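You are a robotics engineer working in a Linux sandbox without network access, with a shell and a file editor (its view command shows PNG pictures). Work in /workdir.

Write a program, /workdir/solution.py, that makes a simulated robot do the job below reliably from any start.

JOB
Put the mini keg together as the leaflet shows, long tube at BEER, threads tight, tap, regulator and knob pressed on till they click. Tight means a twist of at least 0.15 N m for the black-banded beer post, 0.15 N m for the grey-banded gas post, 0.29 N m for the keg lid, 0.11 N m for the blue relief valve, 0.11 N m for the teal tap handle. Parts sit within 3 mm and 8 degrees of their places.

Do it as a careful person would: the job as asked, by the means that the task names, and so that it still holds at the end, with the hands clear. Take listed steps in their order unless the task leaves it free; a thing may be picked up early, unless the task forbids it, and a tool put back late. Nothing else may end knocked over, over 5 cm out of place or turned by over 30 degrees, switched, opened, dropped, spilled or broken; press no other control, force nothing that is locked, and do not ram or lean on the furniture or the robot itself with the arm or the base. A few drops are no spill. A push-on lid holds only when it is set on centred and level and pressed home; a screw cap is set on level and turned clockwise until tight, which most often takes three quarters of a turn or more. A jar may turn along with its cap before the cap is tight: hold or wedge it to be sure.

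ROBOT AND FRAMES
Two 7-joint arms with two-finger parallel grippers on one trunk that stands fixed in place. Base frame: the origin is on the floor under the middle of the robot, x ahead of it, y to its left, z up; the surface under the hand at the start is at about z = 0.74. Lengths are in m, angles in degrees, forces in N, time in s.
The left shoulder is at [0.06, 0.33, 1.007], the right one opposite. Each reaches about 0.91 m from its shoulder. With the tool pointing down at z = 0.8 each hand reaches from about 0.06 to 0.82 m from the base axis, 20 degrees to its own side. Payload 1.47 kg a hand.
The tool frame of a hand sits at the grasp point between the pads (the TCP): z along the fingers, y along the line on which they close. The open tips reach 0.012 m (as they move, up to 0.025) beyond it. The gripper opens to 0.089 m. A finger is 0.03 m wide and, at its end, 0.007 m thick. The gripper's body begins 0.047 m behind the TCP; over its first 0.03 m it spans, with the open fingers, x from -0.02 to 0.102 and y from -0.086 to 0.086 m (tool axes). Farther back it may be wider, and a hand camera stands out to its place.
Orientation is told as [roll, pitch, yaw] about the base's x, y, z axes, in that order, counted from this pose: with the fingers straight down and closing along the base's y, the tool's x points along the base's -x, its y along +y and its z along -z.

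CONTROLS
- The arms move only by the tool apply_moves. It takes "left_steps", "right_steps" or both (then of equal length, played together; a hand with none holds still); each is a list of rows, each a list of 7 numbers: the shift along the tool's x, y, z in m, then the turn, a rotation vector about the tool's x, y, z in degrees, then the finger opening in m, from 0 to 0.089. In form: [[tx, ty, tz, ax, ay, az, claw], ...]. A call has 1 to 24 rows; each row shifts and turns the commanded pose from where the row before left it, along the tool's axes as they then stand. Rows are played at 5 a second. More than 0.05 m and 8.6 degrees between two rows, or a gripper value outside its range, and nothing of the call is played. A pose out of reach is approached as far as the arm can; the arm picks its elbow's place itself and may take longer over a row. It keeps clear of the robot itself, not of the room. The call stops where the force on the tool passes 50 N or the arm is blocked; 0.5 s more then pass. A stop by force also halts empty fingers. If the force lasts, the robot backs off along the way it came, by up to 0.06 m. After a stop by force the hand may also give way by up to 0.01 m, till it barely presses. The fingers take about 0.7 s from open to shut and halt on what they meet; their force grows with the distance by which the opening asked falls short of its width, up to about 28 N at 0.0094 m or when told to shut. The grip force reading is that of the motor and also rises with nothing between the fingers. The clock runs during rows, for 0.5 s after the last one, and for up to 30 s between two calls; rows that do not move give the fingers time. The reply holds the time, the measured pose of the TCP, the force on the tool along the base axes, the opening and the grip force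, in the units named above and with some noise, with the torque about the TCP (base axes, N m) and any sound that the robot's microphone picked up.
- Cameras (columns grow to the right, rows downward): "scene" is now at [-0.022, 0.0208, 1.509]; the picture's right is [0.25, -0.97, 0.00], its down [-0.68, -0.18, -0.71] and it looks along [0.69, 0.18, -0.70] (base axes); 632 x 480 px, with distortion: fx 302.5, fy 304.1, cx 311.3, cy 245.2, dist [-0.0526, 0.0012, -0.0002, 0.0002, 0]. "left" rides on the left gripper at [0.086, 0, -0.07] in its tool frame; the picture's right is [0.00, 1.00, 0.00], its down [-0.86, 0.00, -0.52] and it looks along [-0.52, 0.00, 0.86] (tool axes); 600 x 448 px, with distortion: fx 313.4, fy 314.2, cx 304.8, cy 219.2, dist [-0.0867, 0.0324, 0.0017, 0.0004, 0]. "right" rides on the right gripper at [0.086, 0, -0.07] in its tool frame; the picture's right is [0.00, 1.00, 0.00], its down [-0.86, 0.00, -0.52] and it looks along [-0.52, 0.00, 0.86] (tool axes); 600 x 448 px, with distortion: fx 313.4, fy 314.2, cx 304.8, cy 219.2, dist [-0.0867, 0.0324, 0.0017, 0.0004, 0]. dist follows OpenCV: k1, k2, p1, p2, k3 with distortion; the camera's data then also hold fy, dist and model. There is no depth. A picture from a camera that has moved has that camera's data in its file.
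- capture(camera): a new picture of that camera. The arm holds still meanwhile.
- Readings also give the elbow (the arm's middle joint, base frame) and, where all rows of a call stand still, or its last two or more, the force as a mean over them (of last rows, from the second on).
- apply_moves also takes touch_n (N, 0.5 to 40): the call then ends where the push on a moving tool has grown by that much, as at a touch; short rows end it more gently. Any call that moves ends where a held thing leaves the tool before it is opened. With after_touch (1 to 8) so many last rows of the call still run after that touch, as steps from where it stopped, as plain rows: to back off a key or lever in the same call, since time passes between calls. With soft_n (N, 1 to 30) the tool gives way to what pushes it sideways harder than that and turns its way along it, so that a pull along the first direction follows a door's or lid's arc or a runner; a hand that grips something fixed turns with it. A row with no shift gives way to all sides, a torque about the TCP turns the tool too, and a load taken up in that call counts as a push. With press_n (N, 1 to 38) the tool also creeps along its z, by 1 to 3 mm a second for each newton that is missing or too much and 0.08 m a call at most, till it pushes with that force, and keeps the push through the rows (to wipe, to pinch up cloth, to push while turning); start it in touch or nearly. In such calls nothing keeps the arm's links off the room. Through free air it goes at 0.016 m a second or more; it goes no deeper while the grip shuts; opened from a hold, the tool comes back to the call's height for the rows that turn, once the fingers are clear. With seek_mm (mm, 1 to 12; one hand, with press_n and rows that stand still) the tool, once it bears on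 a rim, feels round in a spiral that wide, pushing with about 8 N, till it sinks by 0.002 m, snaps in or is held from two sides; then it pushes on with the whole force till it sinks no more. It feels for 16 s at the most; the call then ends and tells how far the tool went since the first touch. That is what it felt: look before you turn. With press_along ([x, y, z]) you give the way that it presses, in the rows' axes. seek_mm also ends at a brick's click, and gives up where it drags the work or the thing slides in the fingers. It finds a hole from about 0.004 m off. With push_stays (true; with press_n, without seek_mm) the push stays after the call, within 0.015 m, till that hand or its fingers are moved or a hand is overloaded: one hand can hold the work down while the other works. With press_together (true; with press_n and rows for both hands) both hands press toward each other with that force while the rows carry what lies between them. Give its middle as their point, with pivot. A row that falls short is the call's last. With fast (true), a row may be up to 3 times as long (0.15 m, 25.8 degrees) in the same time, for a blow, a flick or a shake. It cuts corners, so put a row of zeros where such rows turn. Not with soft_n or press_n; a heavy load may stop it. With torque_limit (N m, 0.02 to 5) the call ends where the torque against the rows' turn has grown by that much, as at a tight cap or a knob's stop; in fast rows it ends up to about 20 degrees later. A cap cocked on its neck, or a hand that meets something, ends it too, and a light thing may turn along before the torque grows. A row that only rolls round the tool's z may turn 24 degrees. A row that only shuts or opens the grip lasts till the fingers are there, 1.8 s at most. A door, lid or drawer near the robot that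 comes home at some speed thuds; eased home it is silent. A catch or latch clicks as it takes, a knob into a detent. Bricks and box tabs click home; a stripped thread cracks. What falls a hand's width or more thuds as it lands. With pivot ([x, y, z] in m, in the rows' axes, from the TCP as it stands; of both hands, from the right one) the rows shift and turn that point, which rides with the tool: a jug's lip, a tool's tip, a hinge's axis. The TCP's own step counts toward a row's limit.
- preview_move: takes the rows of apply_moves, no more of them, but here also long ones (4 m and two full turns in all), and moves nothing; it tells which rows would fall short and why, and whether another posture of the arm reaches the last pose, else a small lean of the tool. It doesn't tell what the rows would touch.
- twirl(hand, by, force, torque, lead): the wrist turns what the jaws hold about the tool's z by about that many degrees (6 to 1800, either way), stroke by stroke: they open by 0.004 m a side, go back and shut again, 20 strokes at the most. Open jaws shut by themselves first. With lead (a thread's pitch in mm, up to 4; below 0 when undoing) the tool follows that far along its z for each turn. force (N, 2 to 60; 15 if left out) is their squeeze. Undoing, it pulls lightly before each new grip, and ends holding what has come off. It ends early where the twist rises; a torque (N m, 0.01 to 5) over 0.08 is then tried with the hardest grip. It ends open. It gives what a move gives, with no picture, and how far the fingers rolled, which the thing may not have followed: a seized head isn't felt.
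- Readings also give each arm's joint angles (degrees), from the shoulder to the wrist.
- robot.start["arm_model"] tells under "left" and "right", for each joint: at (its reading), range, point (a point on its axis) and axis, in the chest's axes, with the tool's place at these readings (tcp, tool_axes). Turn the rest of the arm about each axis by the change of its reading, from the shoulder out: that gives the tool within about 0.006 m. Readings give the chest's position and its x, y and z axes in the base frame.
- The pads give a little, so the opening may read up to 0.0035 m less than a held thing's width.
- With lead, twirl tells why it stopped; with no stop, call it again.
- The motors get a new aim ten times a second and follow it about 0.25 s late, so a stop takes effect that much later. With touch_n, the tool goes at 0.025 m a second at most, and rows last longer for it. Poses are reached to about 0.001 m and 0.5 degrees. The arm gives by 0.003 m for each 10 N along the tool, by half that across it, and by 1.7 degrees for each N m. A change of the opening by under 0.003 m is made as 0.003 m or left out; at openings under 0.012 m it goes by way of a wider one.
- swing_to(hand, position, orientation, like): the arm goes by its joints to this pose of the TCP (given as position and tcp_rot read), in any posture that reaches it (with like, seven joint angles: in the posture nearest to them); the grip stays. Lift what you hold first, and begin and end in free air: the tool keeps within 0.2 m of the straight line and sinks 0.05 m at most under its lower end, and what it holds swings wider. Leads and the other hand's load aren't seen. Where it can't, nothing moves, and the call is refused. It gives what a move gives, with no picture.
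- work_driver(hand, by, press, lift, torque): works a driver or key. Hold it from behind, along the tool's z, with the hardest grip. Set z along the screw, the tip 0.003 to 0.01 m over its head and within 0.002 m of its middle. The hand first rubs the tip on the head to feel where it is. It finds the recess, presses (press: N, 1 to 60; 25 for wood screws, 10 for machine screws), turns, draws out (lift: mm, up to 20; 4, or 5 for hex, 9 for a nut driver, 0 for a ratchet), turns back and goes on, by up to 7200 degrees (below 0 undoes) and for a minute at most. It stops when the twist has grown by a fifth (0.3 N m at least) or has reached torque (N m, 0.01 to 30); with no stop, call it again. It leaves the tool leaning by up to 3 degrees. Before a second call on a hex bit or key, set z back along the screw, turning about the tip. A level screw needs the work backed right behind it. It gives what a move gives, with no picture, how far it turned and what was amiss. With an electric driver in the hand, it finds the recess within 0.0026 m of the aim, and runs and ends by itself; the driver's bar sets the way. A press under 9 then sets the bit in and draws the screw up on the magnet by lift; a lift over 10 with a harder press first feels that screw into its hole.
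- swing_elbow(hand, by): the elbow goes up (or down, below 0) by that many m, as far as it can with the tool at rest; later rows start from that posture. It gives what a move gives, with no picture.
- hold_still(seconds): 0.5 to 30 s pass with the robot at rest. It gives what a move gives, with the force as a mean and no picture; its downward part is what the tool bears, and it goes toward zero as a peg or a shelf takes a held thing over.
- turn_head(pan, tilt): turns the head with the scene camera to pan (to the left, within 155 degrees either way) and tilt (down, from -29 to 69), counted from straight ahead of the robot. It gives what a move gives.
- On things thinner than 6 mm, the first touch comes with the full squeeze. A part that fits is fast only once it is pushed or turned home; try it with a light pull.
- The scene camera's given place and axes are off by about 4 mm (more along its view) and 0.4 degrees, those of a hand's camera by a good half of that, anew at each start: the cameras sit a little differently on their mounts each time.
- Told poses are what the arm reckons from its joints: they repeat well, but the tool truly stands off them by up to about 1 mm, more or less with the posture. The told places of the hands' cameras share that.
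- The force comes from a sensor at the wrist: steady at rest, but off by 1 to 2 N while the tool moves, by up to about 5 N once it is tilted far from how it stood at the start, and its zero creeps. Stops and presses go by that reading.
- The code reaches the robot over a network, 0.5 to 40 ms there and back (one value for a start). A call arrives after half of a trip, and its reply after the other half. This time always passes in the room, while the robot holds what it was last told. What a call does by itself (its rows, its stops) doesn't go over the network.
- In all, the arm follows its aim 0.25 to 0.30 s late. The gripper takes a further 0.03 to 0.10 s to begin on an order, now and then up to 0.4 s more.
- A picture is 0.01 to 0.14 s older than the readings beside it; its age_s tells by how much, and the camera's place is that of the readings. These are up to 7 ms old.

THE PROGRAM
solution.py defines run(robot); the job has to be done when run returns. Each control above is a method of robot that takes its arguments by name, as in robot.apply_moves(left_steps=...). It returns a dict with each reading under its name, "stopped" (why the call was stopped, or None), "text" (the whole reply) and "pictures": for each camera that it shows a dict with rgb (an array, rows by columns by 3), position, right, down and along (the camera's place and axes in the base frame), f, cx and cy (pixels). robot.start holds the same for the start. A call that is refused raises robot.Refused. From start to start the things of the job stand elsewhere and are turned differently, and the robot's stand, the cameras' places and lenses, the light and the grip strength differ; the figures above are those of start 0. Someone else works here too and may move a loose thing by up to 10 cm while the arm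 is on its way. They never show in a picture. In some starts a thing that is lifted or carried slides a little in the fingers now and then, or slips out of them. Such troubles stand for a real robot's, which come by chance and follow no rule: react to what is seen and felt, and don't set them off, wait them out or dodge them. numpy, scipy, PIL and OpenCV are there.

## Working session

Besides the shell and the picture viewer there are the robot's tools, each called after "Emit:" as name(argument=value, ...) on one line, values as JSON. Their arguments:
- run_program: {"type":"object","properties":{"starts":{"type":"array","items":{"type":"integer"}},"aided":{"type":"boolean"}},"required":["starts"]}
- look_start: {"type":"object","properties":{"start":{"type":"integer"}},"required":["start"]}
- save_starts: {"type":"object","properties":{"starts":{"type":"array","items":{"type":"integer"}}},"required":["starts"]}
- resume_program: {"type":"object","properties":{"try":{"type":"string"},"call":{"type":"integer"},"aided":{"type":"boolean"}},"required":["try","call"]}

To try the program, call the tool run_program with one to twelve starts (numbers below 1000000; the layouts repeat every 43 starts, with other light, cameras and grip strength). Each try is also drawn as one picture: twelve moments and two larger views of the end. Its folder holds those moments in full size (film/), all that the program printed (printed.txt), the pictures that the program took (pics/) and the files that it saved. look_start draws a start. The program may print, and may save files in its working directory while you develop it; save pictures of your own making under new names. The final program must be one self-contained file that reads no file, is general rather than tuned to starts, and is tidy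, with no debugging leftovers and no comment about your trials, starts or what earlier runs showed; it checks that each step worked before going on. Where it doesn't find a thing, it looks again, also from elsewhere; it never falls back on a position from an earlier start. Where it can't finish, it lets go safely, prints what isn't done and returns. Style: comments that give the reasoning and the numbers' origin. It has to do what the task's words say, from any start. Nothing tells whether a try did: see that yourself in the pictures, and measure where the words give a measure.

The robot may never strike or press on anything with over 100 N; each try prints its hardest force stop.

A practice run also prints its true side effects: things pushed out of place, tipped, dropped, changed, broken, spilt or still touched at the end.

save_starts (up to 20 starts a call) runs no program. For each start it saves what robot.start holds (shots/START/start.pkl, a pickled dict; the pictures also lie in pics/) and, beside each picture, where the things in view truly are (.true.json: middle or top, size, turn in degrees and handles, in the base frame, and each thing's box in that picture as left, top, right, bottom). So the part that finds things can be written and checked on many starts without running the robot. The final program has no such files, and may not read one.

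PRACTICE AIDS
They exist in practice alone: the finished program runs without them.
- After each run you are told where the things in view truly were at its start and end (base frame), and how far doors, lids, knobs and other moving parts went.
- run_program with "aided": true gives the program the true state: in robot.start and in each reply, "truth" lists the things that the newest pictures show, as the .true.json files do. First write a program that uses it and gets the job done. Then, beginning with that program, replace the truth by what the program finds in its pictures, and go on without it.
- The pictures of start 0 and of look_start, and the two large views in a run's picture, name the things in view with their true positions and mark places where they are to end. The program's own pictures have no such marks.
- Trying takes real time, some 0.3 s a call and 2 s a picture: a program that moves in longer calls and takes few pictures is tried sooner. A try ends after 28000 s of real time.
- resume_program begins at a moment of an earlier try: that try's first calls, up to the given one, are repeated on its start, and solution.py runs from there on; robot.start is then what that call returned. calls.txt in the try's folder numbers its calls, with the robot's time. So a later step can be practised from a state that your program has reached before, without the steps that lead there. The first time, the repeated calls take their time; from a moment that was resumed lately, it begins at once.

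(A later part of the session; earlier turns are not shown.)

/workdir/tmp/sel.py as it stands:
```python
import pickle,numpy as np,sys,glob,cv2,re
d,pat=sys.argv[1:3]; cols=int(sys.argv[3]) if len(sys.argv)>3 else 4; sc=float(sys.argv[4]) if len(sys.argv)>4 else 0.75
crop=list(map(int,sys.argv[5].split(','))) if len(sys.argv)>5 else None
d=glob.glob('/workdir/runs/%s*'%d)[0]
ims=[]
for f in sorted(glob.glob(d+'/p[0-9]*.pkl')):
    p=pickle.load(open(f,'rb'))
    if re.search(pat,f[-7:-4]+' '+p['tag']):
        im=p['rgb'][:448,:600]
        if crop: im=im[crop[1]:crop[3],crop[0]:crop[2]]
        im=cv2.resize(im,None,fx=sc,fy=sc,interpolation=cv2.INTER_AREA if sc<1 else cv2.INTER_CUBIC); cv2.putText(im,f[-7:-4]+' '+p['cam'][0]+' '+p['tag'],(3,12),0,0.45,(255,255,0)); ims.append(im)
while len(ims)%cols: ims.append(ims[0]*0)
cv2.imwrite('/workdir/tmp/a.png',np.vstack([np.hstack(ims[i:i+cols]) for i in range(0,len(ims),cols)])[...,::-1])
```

View /workdir/tmp/a.png

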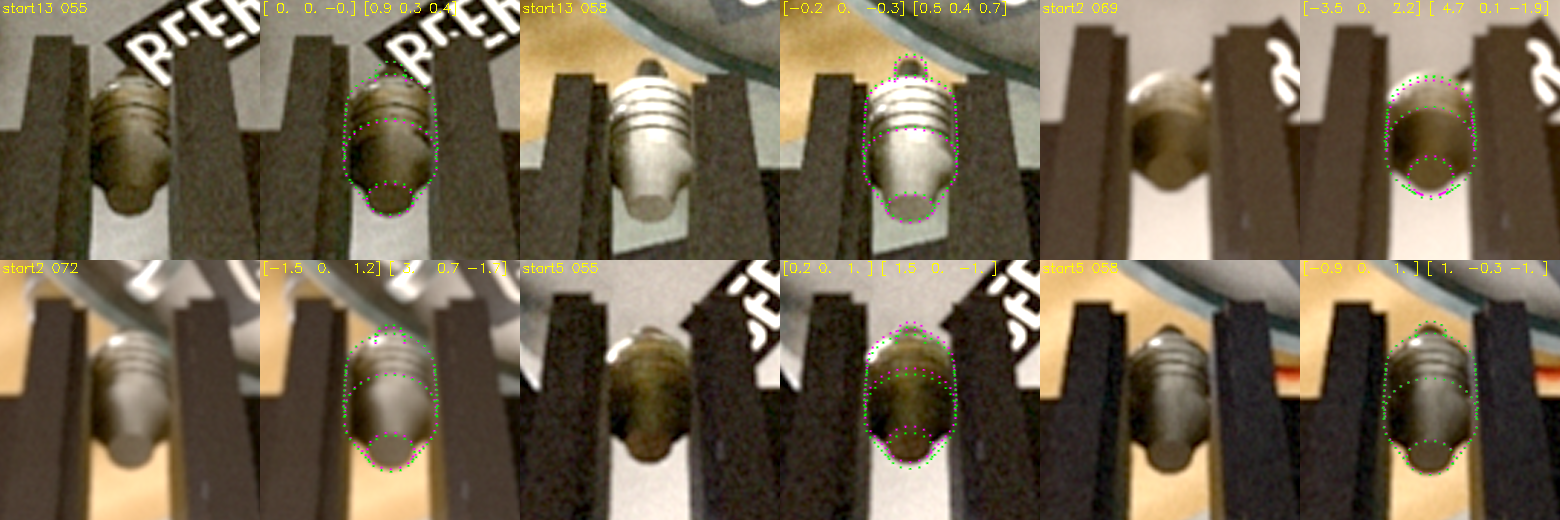

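```bash
cd /workdir; for r in runs/02[0-7]_*; do grep -E 'sight:|SET|== plan' $r/log.txt | awk -v r=${r#runs/} '/== plan/{k=$3" "$4} /sight:/{s=$0; sub(/.*sight: in hand/,"",s); sub(/keg moved.*true-believed/,"TB",s)} /SET/{print r, k, s, $0}' | sed 's/  */ /g'; done | sort -k2,3 | cut -c1-170
```

```text
023_start0 beer post moved [-0.5 0. 0. ] lean -0.0 0.1 keg moved [-0.7 -0.4 0. ] site [0. 0.1 0. ] SET aim err [ 1.4 -0.5] heading frame [-0.5 1.4] foot z 0.9044
023_start14 beer post moved [-0.1 0. 0. ] lean -0.2 -0.1 keg moved [3. 1.9 0. ] site [-0.1 -0.3 0. ] SET aim err [2.4 1. ] heading frame [1. 2.4] foot z 0.9043
024_start2 beer post moved [-1. 0. -0.5] lean 0.0 -0.1 keg moved [0. 4.5 0. ] site [ 0.2 -0. 0. ] SET True aim err [1. 0.4] heading frame [ 0.3 -1. ] foot z 0.9044
024_start26 beer post moved [1.8 0. 0. ] lean 0.0 0.1 keg moved [0. 1.5 0. ] site [0.1 0.4 0. ] SET True aim err [0.3 2. ] heading frame [2. 0.3] foot z 0.9045
024_start27 beer post moved [-0.5 0. -0. ] lean 0.1 0.1 keg moved [1.9 5.7 0. ] site [0.2 0.4 0. ] SET True aim err [-1.3 0.5] heading frame [ 0.5 -1.3] foot z 0.9047
024_start5 beer post moved [-0.9 0. -0.2] lean -0.0 -0.2 keg moved [-1.5 1.5 0. ] site [0.1 0. 0. ] SET True aim err [ 1.2 -0.3] heading frame [-0.3 1.2] foot z 0.9055
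024_start6 beer post moved [0. 0. 0.] lean -0.1 0.1 keg moved [-1.5 -0.8 0. ] site [-0.1 0.1 0. ] SET True aim err [-1.5 0.2] heading frame [ 0.2 -1.5] foot z 0.9069
024_start9 beer post moved [-4.5 0. -0. ] lean 0.0 -0.2 keg moved [-0.4 -1.1 0. ] site [ 0.2 -0.1 0. ] SET True aim err [1.7 0.8] heading frame [0.8 1.7] foot z 0.9041
027_start13 beer post moved [-0.8 0. -0.3] lean 1.0 0.0 TB [ 0.8 -0.6 0.2] tilt 0 SET True aim err [0.7 0.4] foot z 0.9049
027_start2 beer post moved [ 0.7 0. -1.9] lean 0.5 0.0 TB [-0.3 0.1 -2.5] tilt 0 SET True aim err [ 1.6 -1.7] foot z 0.9065
027_start5 beer post moved [ 1.1 0. -1.6] lean 1.0 0.0 TB [-0.6 0.4 -2. ] tilt 0 SET True aim err [-0.2 -1.2] foot z 0.9062
022_start14 gas post moved [-1.6 -0.7 -0. ] keg moved [-0.8 -1.2 0. ] site [-0.1 0.2 0. ] SET aim err [1.8 0.6] heading frame [0.6 1.8] foot z 0.9047
023_start0 gas post moved [-1.3 0. 0. ] lean -0.0 0.1 keg moved [ 0.7 -0.8 0. ] site [-0. 0. 0.] SET aim err [ 2. -1.] heading frame [-1. 2.] foot z 0.9046
023_start14 gas post moved [-0.4 0. 0. ] lean -0.0 -0.3 keg moved [-2.7 -0.8 0. ] site [-0.2 0.1 0. ] SET aim err [-0.6 -0.4] heading frame [-0.4 -0.6] foot z 0.9049
024_start11 gas post moved [-1. 0. 0.] lean -0.1 -0.1 keg moved [ 0.7 -1.5 0. ] site [0. 0. 0.] SET True aim err [0.1 0.4] heading frame [0.4 0.1] foot z 0.9046
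024_start2 gas post moved [-2.5 0. -0. ] lean 0.1 -0.0 keg moved [-0.4 -1.9 0. ] site [-0.3 0.2 0. ] SET True aim err [ 1. -1.2] heading frame [-1.2 1. ] foot z 0.9044
024_start26 gas post moved [0. 0. 0.] lean 0.0 0.1 keg moved [-0.7 0.4 0. ] site [-0.1 0. 0. ] SET True aim err [0. 0.8] heading frame [0.8 0. ] foot z 0.9041
024_start27 gas post moved [0. 0. 0.] lean -0.0 0.1 keg moved [-2.3 -1.9 0. ] site [0.1 0.2 0. ] SET True aim err [ 2.1 -4. ] heading frame [-3.9 2.2] foot z 0.9055
024_start5 gas post moved [-4.3 0. 0. ] lean 0.0 -0.1 keg moved [ 0.8 -3. 0. ] site [0. 0. 0.] SET True aim err [ 2.1 -1.1] heading frame [-1.1 2.1] foot z 0.9047
024_start6 gas post moved [-2.5 0. -0. ] lean 0.1 0.0 keg moved [-1.1 0.7 0. ] site [-0.1 0. 0. ] SET True aim err [-1. -0.1] heading frame [-0.1 -1. ] foot z 0.9058
024_start6 gas post moved [3. 0. 0.] lean -0.0 0.0 keg moved [ 0. -1.5 0. ] site [0.2 0. 0. ] SET False aim err [ 1.8 -0. ] heading frame [-0.1 1.8] foot z 0.9135
024_start9 gas post moved [-0.1 0. -0.1] lean -0.1 0.2 keg moved [ 0. -0.8 0. ] site [-0. -0.3 0. ] SET True aim err [ 1.8 -1.9] heading frame [0.2 2.6] foot z 0.9034
027_start13 gas post moved [ 0.1 0. -0.7] lean 1.0 0.0 TB [ 0.3 -0.3 -0.3] tilt 0 SET True aim err [ 1.4 -1. ] foot z 0.9052
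027_start13 gas post moved [-0.5 0. 0. ] lean 0.0 0.0 TB [ 0.8 -0.1 -0.1] tilt 0 SET False aim err [-4.8 2.4] foot z 0.9169
027_start2 gas post moved [0.9 0. 0.3] lean -0.0 0.0 TB [ 1.4 -0.1 0.6] tilt 1 SET True aim err [2. 0.5] foot z 0.9041
027_start5 gas post moved [ 0.5 0. -0.7] lean 0.1 0.0 TB [ 0.4 0.6 -0.3] tilt 0 SET True aim err [2.8 0.4] foot z 0.9040
027_start5 gas post moved [ 1.5 0. -1. ] lean 0.1 0.0 TB [ 1.1 0. -0.5] tilt 0 SET True aim err [-0.8 -0.8] foot z 0.9045
023_start0 gasket left moved [2.8 0. 0. ] lean 0.0 0.0 keg moved [-1.5 0.4 0. ] site [0.3 0.5 0. ] SET aim err [-0.3 0.2] heading frame [-0.3 -0.1] foot z 0.9154
023_start14 gasket left moved [-0.6 0. 0. ] lean 0.0 -0.1 keg moved [-1.9 -1.5 0. ] site [0.4 0.1 0. ] SET aim err [0.4 0.2] heading frame [ 0.2 -0.3] foot z 0.9160
024_start26 gasket left moved [-0.1 0. 0. ] lean 0.0 -0.1 keg moved [ 0. -1.9 0. ] site [0. 0.3 0. ] SET True aim err [-0.6 -0.3] heading frame [-0.7 -0.2] foot z 0.9158
024_start27 gasket left moved [-1.3 0. -0. ] lean 0.0 -0.1 keg moved [-0.7 -0.8 0. ] site [0. 0.1 0. ] SET True aim err [-0.6 0.6] heading frame [-0.8 -0.2] foot z 0.9160
024_start6 gasket left moved [0.1 0. 0. ] lean -0.0 0.0 keg moved [3.4 0.3 0. ] site [0. 0.1 0. ] SET True aim err [-0.6 0.2] heading frame [-0.6 0.2] foot z 0.9173
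025_start13 gasket left moved [0. 0. 0.] lean -0.0 0.0 keg moved [ 0. -0.8] site [ 0.2 -0.1] SET True aim err [-0.1 -0.1] foot z 0.9012
025_start19 gasket left moved [0. 0. 0.] lean -0.0 -0.0 keg moved [ 0.4 -0.4] site [ 0.1 -0.1] SET True aim err [-0. 0.6] foot z 0.9004
025_start25 gasket left moved [0. 0. 0.] lean -0.0 0.0 keg moved [ 0.4 -0.4] site [ 0.1 -0.2] SET True aim err [-0.5 1. ] foot z 0.9002
026_start13 gasket left moved [0. 0. 0.] lean 0.0 -0.0 keg moved [ 0.4 -0.4] site [-0. -0.3] SET True aim err [-0.2 -0.2] foot z 0.8999
026_start25 gasket left moved [0. 0. 0.] lean -0.0 0.0 keg moved [ 0.4 -0.4] site [ 0.1 -0.2] SET True aim err [-0.6 0.5] foot z 0.8999
027_start13 gasket left moved [-0.4 0. -0.7] lean -0.1 0.0 TB [ 0.2 0. -0.6] tilt 0 SET True aim err [-0.7 -0.3] foot z 0.9150
027_start2 gasket left moved [ 0.4 0. -1.3] lean -1.1 0.0 TB [-0.3 -0.6 -0.6] tilt 1 SET True aim err [-0.3 0.3] foot z 0.9158
027_start5 gasket left moved [ 0.2 0. -1. ] lean 0.0 0.0 TB [-0.2 -0.2 -0.4] tilt 1 SET True aim err [-0.6 -0.2] foot z 0.9153
024_start2 gasket right moved [ 1.7 0. -0. ] lean -0.0 0.0 keg moved [ 1.5 -5.7 0. ] site [-0. 0. 0.] SET True aim err [-0.1 0.2] heading frame [ 0.1 -0.2] foot z 0.9158
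024_start5 gasket right moved [1.9 0. 0. ] lean 0.0 0.0 keg moved [ 1.5 -4.2 0. ] site [1.4 1. 0. ] SET True aim err [-0.3 -1.2] heading frame [-0.9 0.9] foot z 0.9157
024_start9 gasket right moved [ 0.5 0. -0. ] lean 0.0 0.0 keg moved [-0.4 -2.6 0. ] site [-0.1 -0. 0. ] SET True aim err [-0.3 -0.8] heading frame [-0.6 0.6] foot z 0.919
025_start3 gasket right moved [0. 0. 0.] lean -0.0 0.0 keg moved [0.4 0. ] site [0.1 0.1] SET True aim err [-0. -0.4] foot z 0.8999
026_start19 gasket right moved [0. 0. 0.] lean 0.0 0.0 keg moved [0.4 0. ] site [0.2 0.1] SET True aim err [0.6 0.1] foot z 0.9001
026_start3 gasket right moved [0. 0. 0.] lean -0.0 0.0 keg moved [0. 0.] site [0.3 0.2] SET True aim err [-0.8 0.3] foot z 0.9002
023_start0 handle left moved [ 0.9 0. -0. ] lean -0.0 0.1 keg moved [0.4 2.2 0. ] site [ 0.3 -0.1 0. ] SET aim err [ 0.1 -0.2] heading frame [0.1 0.2] foot z 0.9850
023_start14 handle right moved [ 1. 0. -0.] lean -0.1 0.1 keg moved [-1.1 0.4 0. ] site [-0.3 0.1 0. ] SET aim err [-0.1 0.8] heading frame [ 0.5 -0.5] foot z 0.9904
027_start13 handle right moved [-0. 0. -0.8] lean 0.5 0.0 TB [ 0.8 0.5 -1.4] tilt 0 SET True aim err [0.1 0.4] foot z 0.9836
027_start2 handle right moved [1.3 0. 0.3] lean -1.9 0.0 TB [ 1.2 0.3 -0.2] tilt 0 SET True aim err [ 2. -2.] foot z 0.9823
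023_start0 knob left moved [0.1 0. 0. ] lean 0.0 -0.2 keg moved [-0.4 -1.1 0. ] site [-0.2 0.1 0. ] SET aim err [ 0.9 -2.8] heading frame [1.5 2.5] foot z 0.9797
027_start13 knob right moved [0.3 0. 0.7] lean -3.0 0.0 TB [ 1.3 -0.7 0.7] tilt 1 SET True aim err [0.7 0.2] foot z 0.9800
027_start2 knob right moved [-0.3 0. 1.6] lean -2.0 0.0 TB [ 1.3 -0. 1.6] tilt 0 SET True aim err [-0.2 -0.5] foot z 0.9785
023_start0 lid left moved [-0.5 0. 0. ] lean -0.0 -0.1 keg moved [1.2 1.5 0. ] site [-0. 0. 0.] SET aim err [0.9 0.5] heading frame [1. 0.2] foot z 0.9150
023_start14 lid right moved [-0.6 0. 0. ] lean -0.1 -0.1 keg moved [0.4 1.1 0. ] site [ 0. -0.1 0. ] SET aim err [0.7 0.7] heading frame [1. 0.3] foot z 0.9119
024_start2 lid right moved [-0.5 0. 0.1] lean -0.0 0.1 keg moved [-0.7 -0.8 0. ] site [ 0. -0.3 0. ] SET True aim err [ 1. -0.1] heading frame [ 0.8 -0.6] foot z 0.9120
024_start26 lid right moved [0.4 0. 0. ] lean 0.0 -0.1 keg moved [-0.4 1.1 0. ] site [ 0.1 -0. 0. ] SET True aim err [-1.4 1.5] heading frame [ 0.9 -1.9] foot z 0.9114
024_start27 lid right moved [ 2.6 0. -0.2] lean 0.1 -0.2 keg moved [-1.5 -0.7 0. ] site [-0.2 0.7 0. ] SET True aim err [0.9 3.8] heading frame [ 3.7 -1.1] foot z 0.9121
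024_start5 lid right moved [-2.7 0. 0. ] lean -0.0 -0.3 keg moved [0. 1.1 0. ] site [ 0.1 -0.2 0. ] SET False aim err [0.9 1.9] heading frame [ 2.1 -0.5] foot z 0.9197
024_start5 lid right moved [0. 0. 0.] lean 0.0 -0.3 keg moved [-0.3 0. 0. ] site [-0. 0.1 0. ] SET True aim err [-3.6 -4.4] heading frame [-5.7 0.2] foot z 0.9148
024_start5 lid right moved [0. 0. 0.] lean 0.1 -0.3 keg moved [ 0. -0.4 0. ] site [0. 0.1 0. ] SET True aim err [-1. -2.9] heading frame [-2.9 1. ] foot z 0.9123
024_start5 lid right moved [0. 0. 0.] lean 0.1 -0.3 keg moved [0. 0.4 0. ] site [-0. 0. 0.] SET True aim err [ 1.9 -0.3] heading frame [0.9 1.7] foot z 0.9094
024_start5 lid right moved [0. 0. 0.] lean 0.1 -0.3 keg moved [4.5 1.1 0. ] site [ 0. -0.1 0. ] SET True aim err [-1. -3.8] heading frame [-3.7 1.4] foot z 0.9149
024_start6 lid right moved [-1.4 0. 0. ] lean 0.0 -0.0 keg moved [-1.5 -0.4 0. ] site [-0. 0.1 0. ] SET True aim err [-1.3 -1. ] heading frame [-1.5 -0.7] foot z 0.9140
024_start9 lid right moved [ 0.2 0. -0. ] lean 0.1 0.2 keg moved [1.1 0. 0. ] site [-0.1 -0.1 0. ] SET False aim err [-1.8 -2.8] heading frame [-3.3 0.6] foot z 0.9174
024_start9 lid right moved [-0.2 0. 0. ] lean 0.1 0.2 keg moved [-1.1 0.4 0. ] site [0. 0.1 0. ] SET False aim err [4.2 7.2] heading frame [ 8. -2.1] foot z 0.9185
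024_start9 lid right moved [-3.2 0. 0. ] lean -0.0 0.2 keg moved [0. 0. 0.] site [-0.3 0.1 0. ] SET False aim err [ 2. -8.] heading frame [-4.3 7. ] foot z 0.9209
024_start9 lid right moved [0. 0. 0.] lean -0.0 0.2 keg moved [0.3 1.5 0. ] site [ 0. -0.1 0. ] SET True aim err [-3.3 1.5] heading frame [-1.2 -3.5] foot z 0.9134
024_start9 lid right moved [0. 0. 0.] lean 0.1 0.2 keg moved [ 0.4 -0.4 0. ] site [-0.2 -0. 0. ] SET False aim err [3.7 0. ] heading frame [2.5 2.7] foot z 0.9163
024_start9 lid right moved [0. 0. 0.] lean 0.1 0.2 keg moved [-0.4 0.4 0. ] site [-0. -0.1 0. ] SET True aim err [6.4 0.4] heading frame [4.6 4.4] foot z 0.9153
027_start13 lid right moved [-0.2 0. 1.7] lean -0.1 0.0 TB [ 0.2 -1. -1.4] tilt 3 SET True aim err [-0.4 0.1] foot z 0.9112
027_start2 lid right moved [-0.7 0. 0.7] lean 0.9 0.0 TB [ 1.1 -0.1 0.4] tilt 0 SET True aim err [1.5 0.5] foot z 0.9114
022_start14 long tube moved [-0.8 -0.2 -0.1] keg moved [1.1 0. 0. ] site [-0. 0.1 0. ] SET aim err [ 1.3 -0.2] heading frame [ 1.1 -0.6] foot z 0.7773
023_start0 long tube moved [-1. 3. -0.2] lean -0.2 -1.4 keg moved [0. 0.4 0. ] site [ 0. -0.1 0. ] SET aim err [3.2 2.8] heading frame [ 1.3 -4. ] foot z 0.7782
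023_start14 long tube moved [0.4 1.3 0.1] lean -0.3 -0.7 keg moved [0.8 0.4 0. ] site [-0.1 0.1 0. ] SET aim err [1. 2.2] heading frame [-0.5 -2.4] foot z 0.7756
024_start11 long tube moved [ 0. 1.3 -0. ] lean -0.0 -0.5 keg moved [1.5 0.4 0. ] site [-0. -0.1 0. ] SET False aim err [-0.4 0.4] heading frame [-0.6 -0.1] foot z 0.9121
024_start11 long tube moved [ 0.2 -2. 0.1] lean -0.0 0.3 keg moved [-0.4 0. 0. ] site [0. 0.1 0. ] SET True aim err [ 0.4 -0.7] heading frame [0.7 0.4] foot z 0.7751
024_start2 long tube moved [-0.5 -0.5 -0.3] lean 0.4 -0.1 keg moved [-0.4 -1.1 0. ] site [0. 0. 0.] SET True aim err [1. 0.6] heading frame [ 0.4 -1.1] foot z 0.7777
024_start2 long tube moved [-0.6 1. -0.4] lean 0.2 -0.3 keg moved [-0.4 1.5 0. ] site [0.2 0. 0. ] SET False aim err [-0.9 0.2] heading frame [-0.8 0.3] foot z 0.9121
024_start21 long tube moved [-0.2 0.3 -0. ] lean -0.9 -0.3 keg moved [0.4 0.4 0. ] site [-0.1 0.1 0. ] SET True aim err [ 2.5 -0.1] heading frame [ 2.5 -0.2] foot z 0.777
024_start26 long tube moved [-0.5 1.3 -0.2] lean 0.0 -0.5 keg moved [0. 1.1 0. ] site [0. 0. 0.] SET True aim err [2.3 1. ] heading frame [ 1.2 -2.2] foot z 0.7763
024_start27 long tube moved [-0.5 0.5 -0.1] lean 0.2 -1.0 keg moved [0. 0. 0.] site [-0.2 0.2 0. ] SET True aim err [0.4 3.1] heading frame [-1.6 -2.8] foot z 0.7774
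024_start27 long tube moved [0.4 2. 0.1] lean -0.4 -0.8 keg moved [ 1.2 -0.4 0. ] site [0. 0.1 0. ] SET False aim err [-0.9 -0.3] heading frame [-0.6 0.8] foot z 0.9118
024_start5 long tube moved [-0.1 -0.5 -0. ] lean 0.0 -0.1 keg moved [0. 0. 0.] site [ 0. -0.1 0. ] SET False aim err [-0.6 0.6] heading frame [-0.9 0. ] foot z 0.9118
024_start5 long tube moved [-0.1 -0.8 -0. ] lean 0.1 0.1 keg moved [0.4 0.4 0. ] site [ 0.1 -0.2 0. ] SET False aim err [-2.7 -1.2] heading frame [-1. 2.8] foot z 0.9120
024_start5 long tube moved [-0.1 0.3 -0. ] lean -0.1 0.0 keg moved [-0.4 0. 0. ] site [ 0. -0.2 0. ] SET True aim err [1.5 1.3] heading frame [ 0.1 -2. ] foot z 0.7778
024_start5 long tube moved [-0.3 0.8 -0.1] lean 0.0 -0.3 keg moved [0.8 1.1 0. ] site [ 0. -0.2 0. ] SET False aim err [-0.8 -0.3] heading frame [-0.4 0.8] foot z 0.9118
024_start5 long tube moved [-0.9 0.3 -0.3] lean 0.3 -0.2 keg moved [-0.4 -0.4 0. ] site [ 0.1 -0. 0. ] SET False aim err [ 2.2 -2.7] heading frame [3.5 0.4] foot z 0.9120
024_start5 long tube moved [0.1 0. 0. ] lean -0.1 -0.1 keg moved [0. 0. 0.] site [ 0. -0.1 0. ] SET False aim err [-2.1 2.5] heading frame [-3.2 -0.3] foot z 0.9121
024_start6 long tube moved [ 0. -0.5 0. ] lean 0.2 -0.2 keg moved [0.4 0. 0. ] site [ 0.1 -0.1 0. ] SET False aim err [-2. -2.7] heading frame [0. 3.3] foot z 0.9115
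024_start6 long tube moved [-0.2 0.3 -0. ] lean 0.1 -0.4 keg moved [-0.4 0. 0. ] site [ 0.2 -0.1 0. ] SET False aim err [ 2.1 -1.3] heading frame [ 2.4 -0.2] foot z 0.911
024_start6 long tube moved [-0.3 -0.3 -0.1] lean 0.1 -0.3 keg moved [0. 0. 0.] site [0. 0. 0.] SET False aim err [-2.1 2.1] heading frame [-3. -0.4] foot z 0.9115
024_start6 long tube moved [-0.3 -0.8 -0.1] lean 0.1 -0.4 keg moved [0.4 0.4 0. ] site [ 0. -0. 0.] SET False aim err [-0.4 0.3] heading frame [-0.5 -0. ] foot z 0.9114
024_start6 long tube moved [-0.5 2. -0.1] lean 0.1 -0.7 keg moved [-0.4 0. 0. ] site [0.1 0.1 0. ] SET False aim err [-0.4 0. ] heading frame [-0.4 0.2] foot z 0.9114
024_start6 long tube moved [-0.7 -0.5 -0.1] lean 0.2 -0.0 keg moved [0. 0.4 0. ] site [-0. -0.1 0. ] SET True aim err [1.2 1.4] heading frame [ 0.1 -1.9] foot z 0.7772
027_start13 long tube moved [-0.7 3.3 -0.2] lean 0.3 -1.3 TB [ 0. -1.3 0.7] tilt 1 SET True aim err [ 1. -3.6] foot z 0.7763
027_start19 long tube moved [0.3 4. 0.1] lean 0.2 -1.6 TB [ 0.4 -0.7 -0.2] tilt 1 SET True aim err [-2.8 -6.4] foot z 0.7773
027_start2 long tube moved [-0.6 1.7 -0.3] lean 0.2 -0.7 TB [ 0.3 -0.3 -0.3] tilt 0 SET True aim err [-1.1 -2. ] foot z 0.7780
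027_start5 long tube moved [-0.2 1.7 -0.1] lean 0.2 -0.7 TB [ 0.2 -0.2 0.5] tilt 1 SET True aim err [-0.7 -1.6] foot z 0.7771
022_start14 poppet left moved [ 1.4 -2.3 -0. ] keg moved [ 0.4 -0.7 0. ] site [-0.1 0.1 0. ] SET aim err [-1.6 -0.8] heading frame [-1. 1.5] foot z 0.9069
022_start14 poppet left moved [-0.3 -1.9 0. ] keg moved [0.4 0.4 0. ] site [ 0.3 -0.1 0. ] SET aim err [ 0.1 -0.3] heading frame [0.3 0.2] foot z 0.9089
023_start0 poppet left moved [0. 0. 0.] lean -0.0 0.1 keg moved [0.7 0. 0. ] site [0.2 0. 0. ] SET aim err [ 0.6 -0.3] heading frame [0.6 0.1] foot z 0.9090
023_start0 poppet left moved [0. 0. 0.] lean 0.1 0.2 keg moved [-0.4 -0.4 0. ] site [0.4 0. 0. ] SET aim err [ 0.4 -0.2] heading frame [ 0.4 -0. ] foot z 0.9090
023_start14 poppet left moved [0. 0. 0.] lean -0.0 0.1 keg moved [0.7 0. 0. ] site [0.1 0.1 0. ] SET aim err [ 1.2 -0.1] heading frame [ 1. -0.6] foot z 0.9087
023_start14 poppet left moved [0. 0. 0.] lean 0.0 -0.1 keg moved [0. 0.7 0. ] site [0.1 0. 0. ] SET aim err [4.5 0.5] heading frame [ 4. -2.1] foot z 0.9074
024_start11 poppet left moved [-0.1 0. -0. ] lean -0.0 -0.2 keg moved [0.7 1.1 0. ] site [0.3 0.1 0. ] SET True aim err [ 0.7 -0.3] heading frame [0.8 0. ] foot z 0.9089
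024_start11 poppet left moved [-0.4 0. 0. ] lean 0.0 0.1 keg moved [-0.8 0. 0. ] site [0. 0.1 0. ] SET True aim err [-0.1 -0.1] heading frame [-0.1 0.1] foot z 0.9092
024_start2 poppet left moved [0. 0. 0.] lean 0.0 0.3 keg moved [ 0.7 -1.1 0. ] site [0. 0.2 0. ] SET True aim err [2.7 0.3] heading frame [ 2.2 -1.6] foot z 0.9089
024_start2 poppet left moved [1. 0. 0.3] lean 0.0 0.0 keg moved [ 0. -0.8 0. ] site [ 0.1 -0.3 0. ] SET True aim err [ 0. -0.3] heading frame [0.2 0.2] foot z 0.9091
024_start21 poppet left moved [-0.4 0. 0. ] lean -0.0 -0.1 keg moved [-0.8 0. 0. ] site [ 0. -0.1 0. ] SET True aim err [0.2 0.1] heading frame [ 0.1 -0.2] foot z 0.9088
024_start21 poppet left moved [-0.6 0. -0. ] lean -0.0 0.0 keg moved [0.3 0.4 0. ] site [-0. 0. 0.] SET True aim err [0.1 0.4] heading frame [-0. -0.4] foot z 0.9086
024_start26 poppet left moved [0. 0. 0.] lean -0.0 0.0 keg moved [0. 0.8 0. ] site [-0.8 0. 0. ] SET True aim err [-0.1 0.9] heading frame [-0.6 -0.6] foot z 0.9100
024_start26 poppet left moved [0. 0. 0.] lean 0.0 0.2 keg moved [ 0.4 -0.7 0. ] site [0. 0.1 0. ] SET True aim err [-0.3 0.7] heading frame [-0.5 -0.5] foot z 0.9090
024_start27 poppet left moved [0. 0. 0.] lean 0.0 0.0 keg moved [ 0.8 -0.8 0. ] site [0.3 0.2 0. ] SET True aim err [2.7 0.7] heading frame [ 1.7 -2.2] foot z 0.9096
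024_start27 poppet left moved [0. 0. 0.] lean 0.0 0.2 keg moved [-0.8 1.1 0. ] site [ 0.3 -0. 0. ] SET True aim err [ 4.5 -0. ] heading frame [ 4.2 -1.7] foot z 0.9084
024_start5 poppet left moved [0. 0. 0.] lean -0.0 0.2 keg moved [ 0.7 -0.8 0. ] site [0.1 0.1 0. ] SET True aim err [ 0.2 -0.5] heading frame [0.4 0.3] foot z 0.9090
024_start5 poppet left moved [0. 0. 0.] lean 0.0 -0.0 keg moved [-0.8 0. 0. ] site [ 0.4 -0.5 0. ] SET True aim err [0.3 0.4] heading frame [-0.1 -0.5] foot z 0.9082
024_start6 poppet left moved [0. 0. 0.] lean 0.0 -0.1 keg moved [-0.4 -0.4 0. ] site [-0.1 -0. 0. ] SET True aim err [ 3.5 -2.6] heading frame [ 4.3 -0.6] foot z 0.9086
024_start6 poppet left moved [0. 0. 0.] lean 0.0 0.1 keg moved [0.3 0. 0. ] site [ 0.4 -0. 0. ] SET True aim err [-0.4 0.5] heading frame [-0.6 -0.3] foot z 0.9090
024_start9 poppet left moved [0. 0. 0.] lean 0.0 -0.1 keg moved [ 0.4 -0.4 0. ] site [ 0. -0.1 0. ] SET True aim err [ 0.3 -0.5] heading frame [0.5 0.3] foot z 0.9089
024_start9 poppet left moved [0.6 0. 0.3] lean 0.1 0.1 keg moved [ 0.4 -0.4 0. ] site [-0.1 -0.1 0. ] SET True aim err [-1.6 1. ] heading frame [-1.9 0.2] foot z 0.9077
027_start13 poppet left moved [ 0. 0. -0.] lean -1.0 0.0 TB [ 0.9 0.3 -0.4] tilt 0 SET True aim err [ 0. -0.] foot z 0.9092
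027_start13 poppet left moved [-0.2 0. -0.3] lean 0.0 0.0 TB [ 0.4 0.4 -0.7] tilt 0 SET True aim err [-0.4 -0. ] foot z 0.9091
027_start2 poppet left moved [-1.5 0. 1.2] lean 1.5 0.0 TB [2.8 0.7 1.9] tilt 0 SET True aim err [ 0.4 -0.4] foot z 0.9090
027_start2 poppet left moved [-3.5 0. 2.2] lean 3.0 0.0 TB [4. 0.1 3. ] tilt 0 SET True aim err [-3.4 5.9] foot z 0.9054
027_start5 poppet left moved [-0.9 0. 1. ] lean 0.0 0.0 TB [ 1. -0.3 1. ] tilt 0 SET True aim err [ 1.1 -0.5] foot z 0.9079
027_start5 poppet left moved [0.2 0. 1. ] lean 0.0 0.0 TB [1.4 0. 1.1] tilt 0 SET True aim err [ 1.1 -0.3] foot z 0.9080
023_start0 regulator right moved [0.1 0. 0. ] lean -0.0 -0.0 keg moved [-1.1 -2.3 0. ] site [0.2 0.7 0. ] SET aim err [ 0.5 -1.2] heading frame [0.4 1.2] foot z 0.9278
023_start14 regulator right moved [-2.1 0. -0. ] lean -0.1 0.0 keg moved [ 2.6 -2.2 0. ] site [ 1.1 -0.4 0. ] SET aim err [-0.5 0.7] heading frame [-0.5 -0.7] foot z 0.92
027_start13 regulator right moved [-0.4 0. -0.1] lean 0.5 0.0 TB [-0.3 -0.4 0.1] tilt 0 SET True aim err [-0.2 -0.2] foot z 0.9279
027_start2 regulator right moved [-0.6 0. -1.1] lean 0.4 0.0 TB [-0.1 -0.2 -1.3] tilt 0 SET True aim err [1.1 0.4] foot z 0.9288
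022_start14 short tube moved [-1.5 -1.3 -0.3] keg moved [-0.8 0.3 0. ] site [0. 0. 0.] SET aim err [ 0.6 -1.7] heading frame [1.7 0.6] foot z 0.8785
023_start0 short tube moved [-1.6 0. -0.3] lean 0.0 0.0 keg moved [ 0.4 -0.8 0. ] site [-0. 0. 0.] SET aim err [ 0.9 -0.2] heading frame [0.9 0.2] foot z 0.8818
023_start14 short tube moved [0. 0. 0.] lean 0.0 0.0 keg moved [ 0. -1.2 0. ] site [-0.1 0.2 0. ] SET aim err [0.2 0.4] heading frame [-0.2 -0.4] foot z 0.8827
024_start11 short tube moved [-2.3 0. 0.9] lean -0.0 -0.1 keg moved [-1.1 -1.5 0. ] site [0. 0.2 0. ] SET True aim err [-0.6 -0.5] heading frame [0.6 0.5] foot z 0.8829
024_start2 short tube moved [-1.6 0. 0.3] lean 0.0 -0.1 keg moved [1.1 0.4 0. ] site [ 0.1 -0.1 0. ] SET True aim err [0.3 1.5] heading frame [1.5 0.5] foot z 0.8812
024_start21 short tube moved [0. 0. 0.] lean -0.0 0.1 keg moved [ 0.4 -0.8 0. ] site [0.1 0.1 0. ] SET True aim err [-0. 0.9] heading frame [-0.4 -0.9] foot z 0.8830
024_start26 short tube moved [0. 0. 0.] lean 0.0 0.1 keg moved [ 0.8 -1.1 0. ] site [0. 0. 0.] SET True aim err [0.5 0.6] heading frame [ 0.4 -0.7] foot z 0.8824
024_start27 short tube moved [-0.1 0. -0. ] lean 0.0 -0.1 keg moved [-0.7 0.4 0. ] site [-0. -0.1 0. ] SET True aim err [0.3 0.6] heading frame [-0.3 -0.6] foot z 0.8815
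024_start5 short tube moved [-2.5 0. 0.9] lean -0.0 -0.1 keg moved [ 0.4 -1.1 0. ] site [ 0.3 -0.1 0. ] SET True aim err [2.6 0.4] heading frame [2.5 1. ] foot z 0.8783
024_start6 short tube moved [-1.2 0. 0. ] lean 0.1 0.2 keg moved [ 0.8 -1.1 0. ] site [ 0. -0.1 0. ] SET True aim err [0.3 0.2] heading frame [ 0.2 -0.3] foot z 0.8817
024_start9 short tube moved [-1.1 0. -0.3] lean 0.0 -0.1 keg moved [0. 0.4 0. ] site [-0. -0.1 0. ] SET True aim err [ 0. -0.3] heading frame [0.3 0.2] foot z 0.8805
027_start13 short tube moved [-1.2 0. 0.5] lean 1.5 0.0 TB [ 1.2 -0.1 0.4] tilt 1 SET True aim err [ 1.8 -0.3] foot z 0.8795
027_start2 short tube moved [-1.1 0. 0.4] lean -0.1 0.0 TB [1. 1.1 0.9] tilt 2 SET False aim err [2.5 0.4] foot z 0.8891
027_start2 short tube moved [-1.4 0. -0.2] lean 1.0 0.0 TB [ 0.4 -0. -0.6] tilt 1 SET True aim err [0.2 0.1] foot z 0.8814
027_start2 short tube moved [-2.5 0. -5.9] lean 1.5 0.0 TB [6.2 0.6 5.3] tilt 6 SET False aim err [-5.6 -1.4] foot z 0.8861
027_start2 short tube moved [-3. 0. -5.4] lean 2.0 0.0 TB [8.9 0.9 8.5] tilt 9 SET True aim err [-8.5 8.8] foot z 0.8852
027_start5 short tube moved [-1.5 0. -0.2] lean 0.5 0.0 TB [-0.2 -0.7 -0.3] tilt 1 SET True aim err [0.6 0.3] foot z 0.8820
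023_start0 tap right moved [0. 0. 0.] lean -0.0 0.0 keg moved [0.4 0.4 0. ] site [ 0. -0.4 0. ] SET aim err [ 0. -0.4] heading frame [-0. -0.4] foot z 0.9277
023_start14 tap right moved [0. 0. 0.] lean -0.1 0.0 keg moved [-1.1 0.4 0. ] site [0.3 0.1 0. ] SET aim err [2.2 3.1] heading frame [-2.2 3.2] foot z 0.9278
027_start13 tap right moved [0. 0. 0.] lean 0.0 0.0 TB [-0. -0.4 0.2] tilt 0 SET True aim err [-1. -0.1] foot z 0.9279
027_start2 tap right moved [-0.9 0. -2. ] lean 2.0 0.0 TB [-1.2 0.2 -2.1] tilt 0 SET True aim err [-0.3 0.2] foot z 0.9299
027_start5 tap right moved [ 0.1 0. -0. ] lean 2.0 0.0 TB [-0.1 -0.4 0. ] tilt 0 SET True aim err [4.8 6.1] foot z 0.9298
027_start5 tap right moved [ 0.2 0. -0.4] lean -1.8 0.0 TB [ 0.5 -0.2 -3.8] tilt 4 SET True aim err [ 0.4 -0.7] foot z 0.9276
027_start5 tap right moved [ 0.9 0. -1.2] lean -3.5 0.0 TB [-1.4 1.1 -2.2] tilt 7 SET True aim err [-1. -0.2] foot z 0.9286
027_start5 tap right moved [-0.2 0. -0.4] lean 1.5 0.0 TB [ 0.2 -1. -0.3] tilt 0 SET False aim err [ 4. -1.3] foot z 0.9407
027_start5 tap right moved [-0.3 0. -0.6] lean 1.5 0.0 TB [-1.5 0.5 -0.2] tilt 0 SET False aim err [ 2.4 -2.9] foot z 0.9330
027_start5 tap right moved [-0.4 0. -0.4] lean 1.4 0.0 TB [ 0. -1.2 -1.5] tilt 1 SET True aim err [7.7 5.4] foot z 0.9307
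027_start5 tap right moved [-2.1 0. 0.4] lean 1.6 0.0 TB [-0.4 -0.6 -0.9] tilt 0 SET False aim err [ 0.4 -2.2] foot z 0.9339
027_start5 tap right moved [0. 0. 0.] lean -0.0 0.0 TB [ 2.4 -0.4 -3.2] tilt 13 SET True aim err [-4. -0.4] foot z 0.9294
027_start5 tap right moved [0. 0. 0.] lean -0.1 0.0 TB [-7.3 0.9 -5.8] tilt 30 SET False aim err [1.2 0.7] foot z 0.9375
027_start5 tap right moved [0. 0. 0.] lean 0.0 0.0 TB [ -1.6 -1.1 -20.7] tilt 29 SET False aim err [3.1 0.6] foot z 0.9363
023_start0 valve left moved [-1.2 0. 0.2] lean 0.1 -0.2 keg moved [-0.4 -0.8 0. ] site [-0. 0.1 0. ] SET aim err [-0.4 0.6] heading frame [-0.4 -0.6] foot z 0.9232
024_start5 valve left moved [-1. 0. -0.1] lean 0.0 -0.0 keg moved [2.3 1.9 0. ] site [-1.3 -0.5 0. ] SET True aim err [-0.6 0.7] heading frame [-0.8 -0.5] foot z 0.9237
024_start5 valve left moved [-1.2 0. -0.1] lean -0.0 -0.0 keg moved [-0.4 0.4 0. ] site [-1.1 -0.8 0. ] SET True aim err [ 2.2 -0.6] heading frame [ 2.3 -0. ] foot z 0.92
023_start14 valve right moved [-0.1 0. 0. ] lean -0.0 -0.2 keg moved [-0.4 -0.4 0. ] site [-0.2 0.1 0. ] SET aim err [-0. 0.3] heading frame [ 0.3 -0.2] foot z 0.9217
024_start26 valve right moved [0.1 0. 0. ] lean 0.0 -0.1 keg moved [0. 0. 0.] site [0. 0. 0.] SET True aim err [-1.3 0.7] heading frame [-0.2 -1.5] foot z 0.9219
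024_start6 valve right moved [-1.4 0. 0.1] lean -0.0 -0.1 keg moved [-0.7 1.9 0. ] site [ 0.1 -0.1 0. ] SET True aim err [-0.4 1.1] heading frame [ 0.7 -0.9] foot z 0.922
027_start13 valve right moved [-0.3 0. -0. ] lean -1.5 0.0 TB [ 0.6 -1.5 0.3] tilt 0 SET True aim err [0.8 0.7] foot z 0.9220
027_start2 valve right moved [-0. 0. 0.3] lean -1.0 0.0 TB [ 0.5 -0.2 -0.1] tilt 0 SET True aim err [0.1 0. ] foot z 0.9220
```

```bash
cd /workdir; awk '/== plan gas post/{f=1} f{print} /CAUGHT/{if(f)exit}' runs/027_start13/log.txt | grep -v -E '^stock|sweep' | cut -c1-200 | head -70; python3 tmp/sel.py 027_start13 '05[6-9]|06[0-2]|07[0-4]' 4 0.7
```

```text
== plan gas post left cost 0.8 tilt 0 width 25 pick [ 0.5722  0.3505  0.7754 90.      0.    ] place [ 0.5997  0.119   0.9399 90.      0.    ]
#170 t354.0 l fly n13 fast=1.0 0.5730 0.3509 0.8207 h89.8 t-0.1 F0.2,-0.1,0.0  g38.9/0 q3=-19 q7=81 
#171   pic 060 approach gas post
      confirm err [ 0.2 -0.9  0. ] nose None moved 1.0
#172 t356.7 l descend n11 touch_=5.0 0.5729 0.3504 0.7844 h89.8 t-0.1 F0.3,0.2,0.8  g38.9/0 q3=-17 q7=79 row 10: 
!! gas post: the fingers met something on the way down
#173 t357.6 l let_go n1  0.5724 0.3492 0.7844 h89.8 t-0.0 F0.0,0.2,0.3  g50.7/0 q3=-17 q7=79 
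#174 t358.8 l rise n3  0.5721 0.3502 0.8245 h89.8 t-0.0 F0.2,0.1,0.0  g50.7/0 q3=-19 q7=81 
#175 t361.9 l fly n13 fast=1.0 0.5398 0.0493 1.0336 h-0.1 t20.0 F-0.1,0.0,0.1  g0.0/21 q3=0 q7=41 
#176   pic 061 view_keg gas post
      keg [ 0.6045  0.0505 -1.996 ] err [4.5 0.5] yaw -90.0
      CHECK gas post None [0.48 0.98 0.  ]
#177 t364.0 l fly n7 fast=1.0 0.6794 0.1816 1.0220 h0.2 t22.1 F-0.1,0.3,0.2  g0.0/22 q3=-7 q7=18 
#179 t365.8 l fly n6 fast=1.0 0.6580 0.3909 1.0227 h0.2 t22.1 F-0.1,0.5,0.3  g0.0/21 q3=-12 q7=-10 
#181 t367.2 l fly n4 fast=1.0 0.5188 0.3908 1.0221 h0.2 t21.9 F-0.2,0.1,0.6  g0.0/21 q3=-14 q7=-6 
#183 t369.1 l fly n6 fast=1.0 0.4893 0.1497 1.0232 h0.2 t21.9 F-0.2,0.1,0.2  g0.0/21 q3=12 q7=30 
#185 t372.2 l fly n12 fast=1.0 0.3394 0.5800 1.0997 h29.9 t-0.1 F0.2,0.2,0.3  g0.0/21 q3=-28 q7=-2 
#186 t375.6 r fly n14 fast=1.0 0.6796 -0.0794 1.0217 h0.0 t21.9 F-0.1,0.1,0.0  g0.0/23 q3=17 q7=34 
#188 t377.4 r fly n6 fast=1.0 0.6594 -0.2905 1.0232 h0.0 t21.9 F-0.2,0.1,0.0  g0.0/23 q3=12 q7=7 
#190 t378.8 r fly n4 fast=1.0 0.5196 -0.2896 1.0234 h-0.1 t21.9 F-0.1,0.0,0.0  g0.0/23 q3=12 q7=3 
#192 t380.7 r fly n6 fast=1.0 0.4893 -0.0490 1.0223 h0.0 t21.9 F0.0,0.1,-0.1  g0.0/22 q3=37 q7=43 
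== plan gas post left cost 1.1 tilt 0 width 25 pick [ 0.5722  0.3505  0.7754 90.      0.    ] place [ 0.6069  0.1185  0.9399 90.      0.    ]
#194 t394.6 r fly n13 fast=1.0 0.3395 -0.5803 1.1003 h-30.0 t0.3 F-0.1,-0.2,0.0  g0.0/23 q3=-17 q7=-6 
#195 t397.8 l fly n13 fast=1.0 0.5718 0.3511 0.8194 h89.9 t0.0 F0.4,0.0,0.1  g38.9/0 q3=-5 q7=86 
#196   pic 070 approach gas post
      confirm err [ 0.2 -0.2  0. ] nose None moved 1.0
#197 t400.4 l descend n10 touch_=5.0 0.5725 0.3498 0.7757 h89.9 t0.0 F0.3,0.2,0.5  g38.9/0 q3=-4 q7=86 
#198 t401.6 l grasp n1  0.5723 0.3498 0.7755 h89.9 t0.0 F0.1,0.2,0.4  g24.1/28 q3=-4 q7=86 
#199 t402.5 l rise n2  0.5724 0.3497 0.8100 h89.9 t0.0 F0.1,0.0,-0.7  g24.1/29 q3=-5 q7=86 
#200 t406.4 l fly n17  0.6081 0.1027 0.9946 h89.9 t0.0 F0.6,0.2,-0.1  g24.1/28 q3=4 q7=113 
#201   pic 071 sight gas post
      sight: in hand moved [-0.5  0.   0. ] lean 0.0 0.0 keg moved [0. 0.] site [0. 0.] true-believed [ 0.8 -0.1 -0.1] tilt 0
#202 t407.9 l set_on n4  0.6068 0.1192 0.9760 h89.9 t0.0 F0.1,-0.2,-0.1  g24.1/28 q3=3 q7=112 
#203 t409.9 l lower n20 touch_=7.0 0.6079 0.1191 0.9694 h89.9 t-0.0 F0.3,-0.1,1.0  g24.1/28 q3=3 q7=112 row 8: 
#204 t425.8 l press n1 press_=8.0,seek_m=4.0 0.6045 0.1241 0.9524 h89.9 t-0.6 F0.2,-0.4,0.4 T0.04,0.03,0.00 g24.1/28 q3=3 q7=111 row 1: it sank and bears again, or is held from two sides the left tool
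#205 t426.7 l press n2  0.6046 0.1241 0.9524 h89.9 t-0.6 F-0.1,-0.3,0.5 T0.05,0.05,0.00 g24.1/28 q3=3 q7=111 
      SET False aim err [-4.8  2.4] foot z 0.9169
#206 t427.5 l seat n1  0.6046 0.1241 0.9524 h89.9 t-0.6 F-0.1,-0.3,0.5  g24.1/28 q3=3 q7=111 
#207 t430.6 l seat n13 touch_=7.0 0.6045 0.1243 0.9775 h89.9 t-0.6 F0.5,0.2,-0.5  g24.1/28 q3=3 q7=111 
#208 t434.8 l fly n18  0.5425 0.0513 1.0742 h0.1 t20.0 F-0.1,0.1,-0.2  g24.1/28 q3=12 q7=39 
#209   pic 072 view_keg gas post
      keg [0.6    0.0512 1.004 ] err [0.  1.2] yaw -90.0
#210 t439.0 l fly n18  0.5993 0.1037 0.9941 h89.8 t0.0 F0.0,0.2,-0.4  g24.1/28 q3=3 q7=113 
#211   pic 073 sight gas post
      sight: in hand moved [ 0.1  0.  -0.7] lean 1.0 0.0 keg moved [0. 0.] site [0. 0.] true-believed [ 0.3 -0.3 -0.3] tilt 0
#212 t440.5 l set_on n4  0.5988 0.1194 0.9755 h89.8 t1.0 F0.1,0.2,-0.3  g24.1/28 q3=2 q7=112 
#213 t444.6 l lower n20 touch_=7.0 0.5992 0.1196 0.9475 h89.8 t1.0 F0.2,-0.1,0.2  g24.1/28 q3=2 q7=112 row 18: 
#214 t449.2 l press n1 press_=8.0,seek_m=4.0 0.5996 0.1176 0.9400 h89.9 t1.0 F0.1,0.0,0.6 T0.04,-0.04,0.01 g24.1/28 q3=2 q7=113 row 1: it sank and bears again, or is held from two sides the left tool 
#215 t450.2 l press n2  0.5996 0.1176 0.9400 h89.9 t1.0 F-0.4,0.0,0.6 T0.05,-0.06,0.01 g24.1/28 q3=2 q7=113 
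      SET True aim err [ 1.4 -1. ] foot z 0.9052
#216 t451.5 l catch_thread n1  0.5995 0.1176 0.9400 h89.9 t1.0 F-0.3,0.1,0.4  g24.1/15 q3=2 q7=113 
#217 t454.8 l stroke n12 torque=0.07,fast=1.0 0.6003 0.1186 0.9389 h178.4 t0.8 F0.0,2.8,-0.9 T0.01,-0.01,-0.03 g24.1/14 q3=42 q7=-148 
#218 t456.3 l pull n9 touch_=5.0 0.6003 0.1186 0.9389 h178.6 t0.8 F0.0,1.5,-1.2  g24.1/14 q3=42 q7=-147 row 5: 
#219 t457.1 l pull n1  0.6005 0.1185 0.9389 h178.7 t1.2 F-1.3,2.7,-0.5  g24.1/15 q3=42 q7=-147 
      CAUGHT True
```

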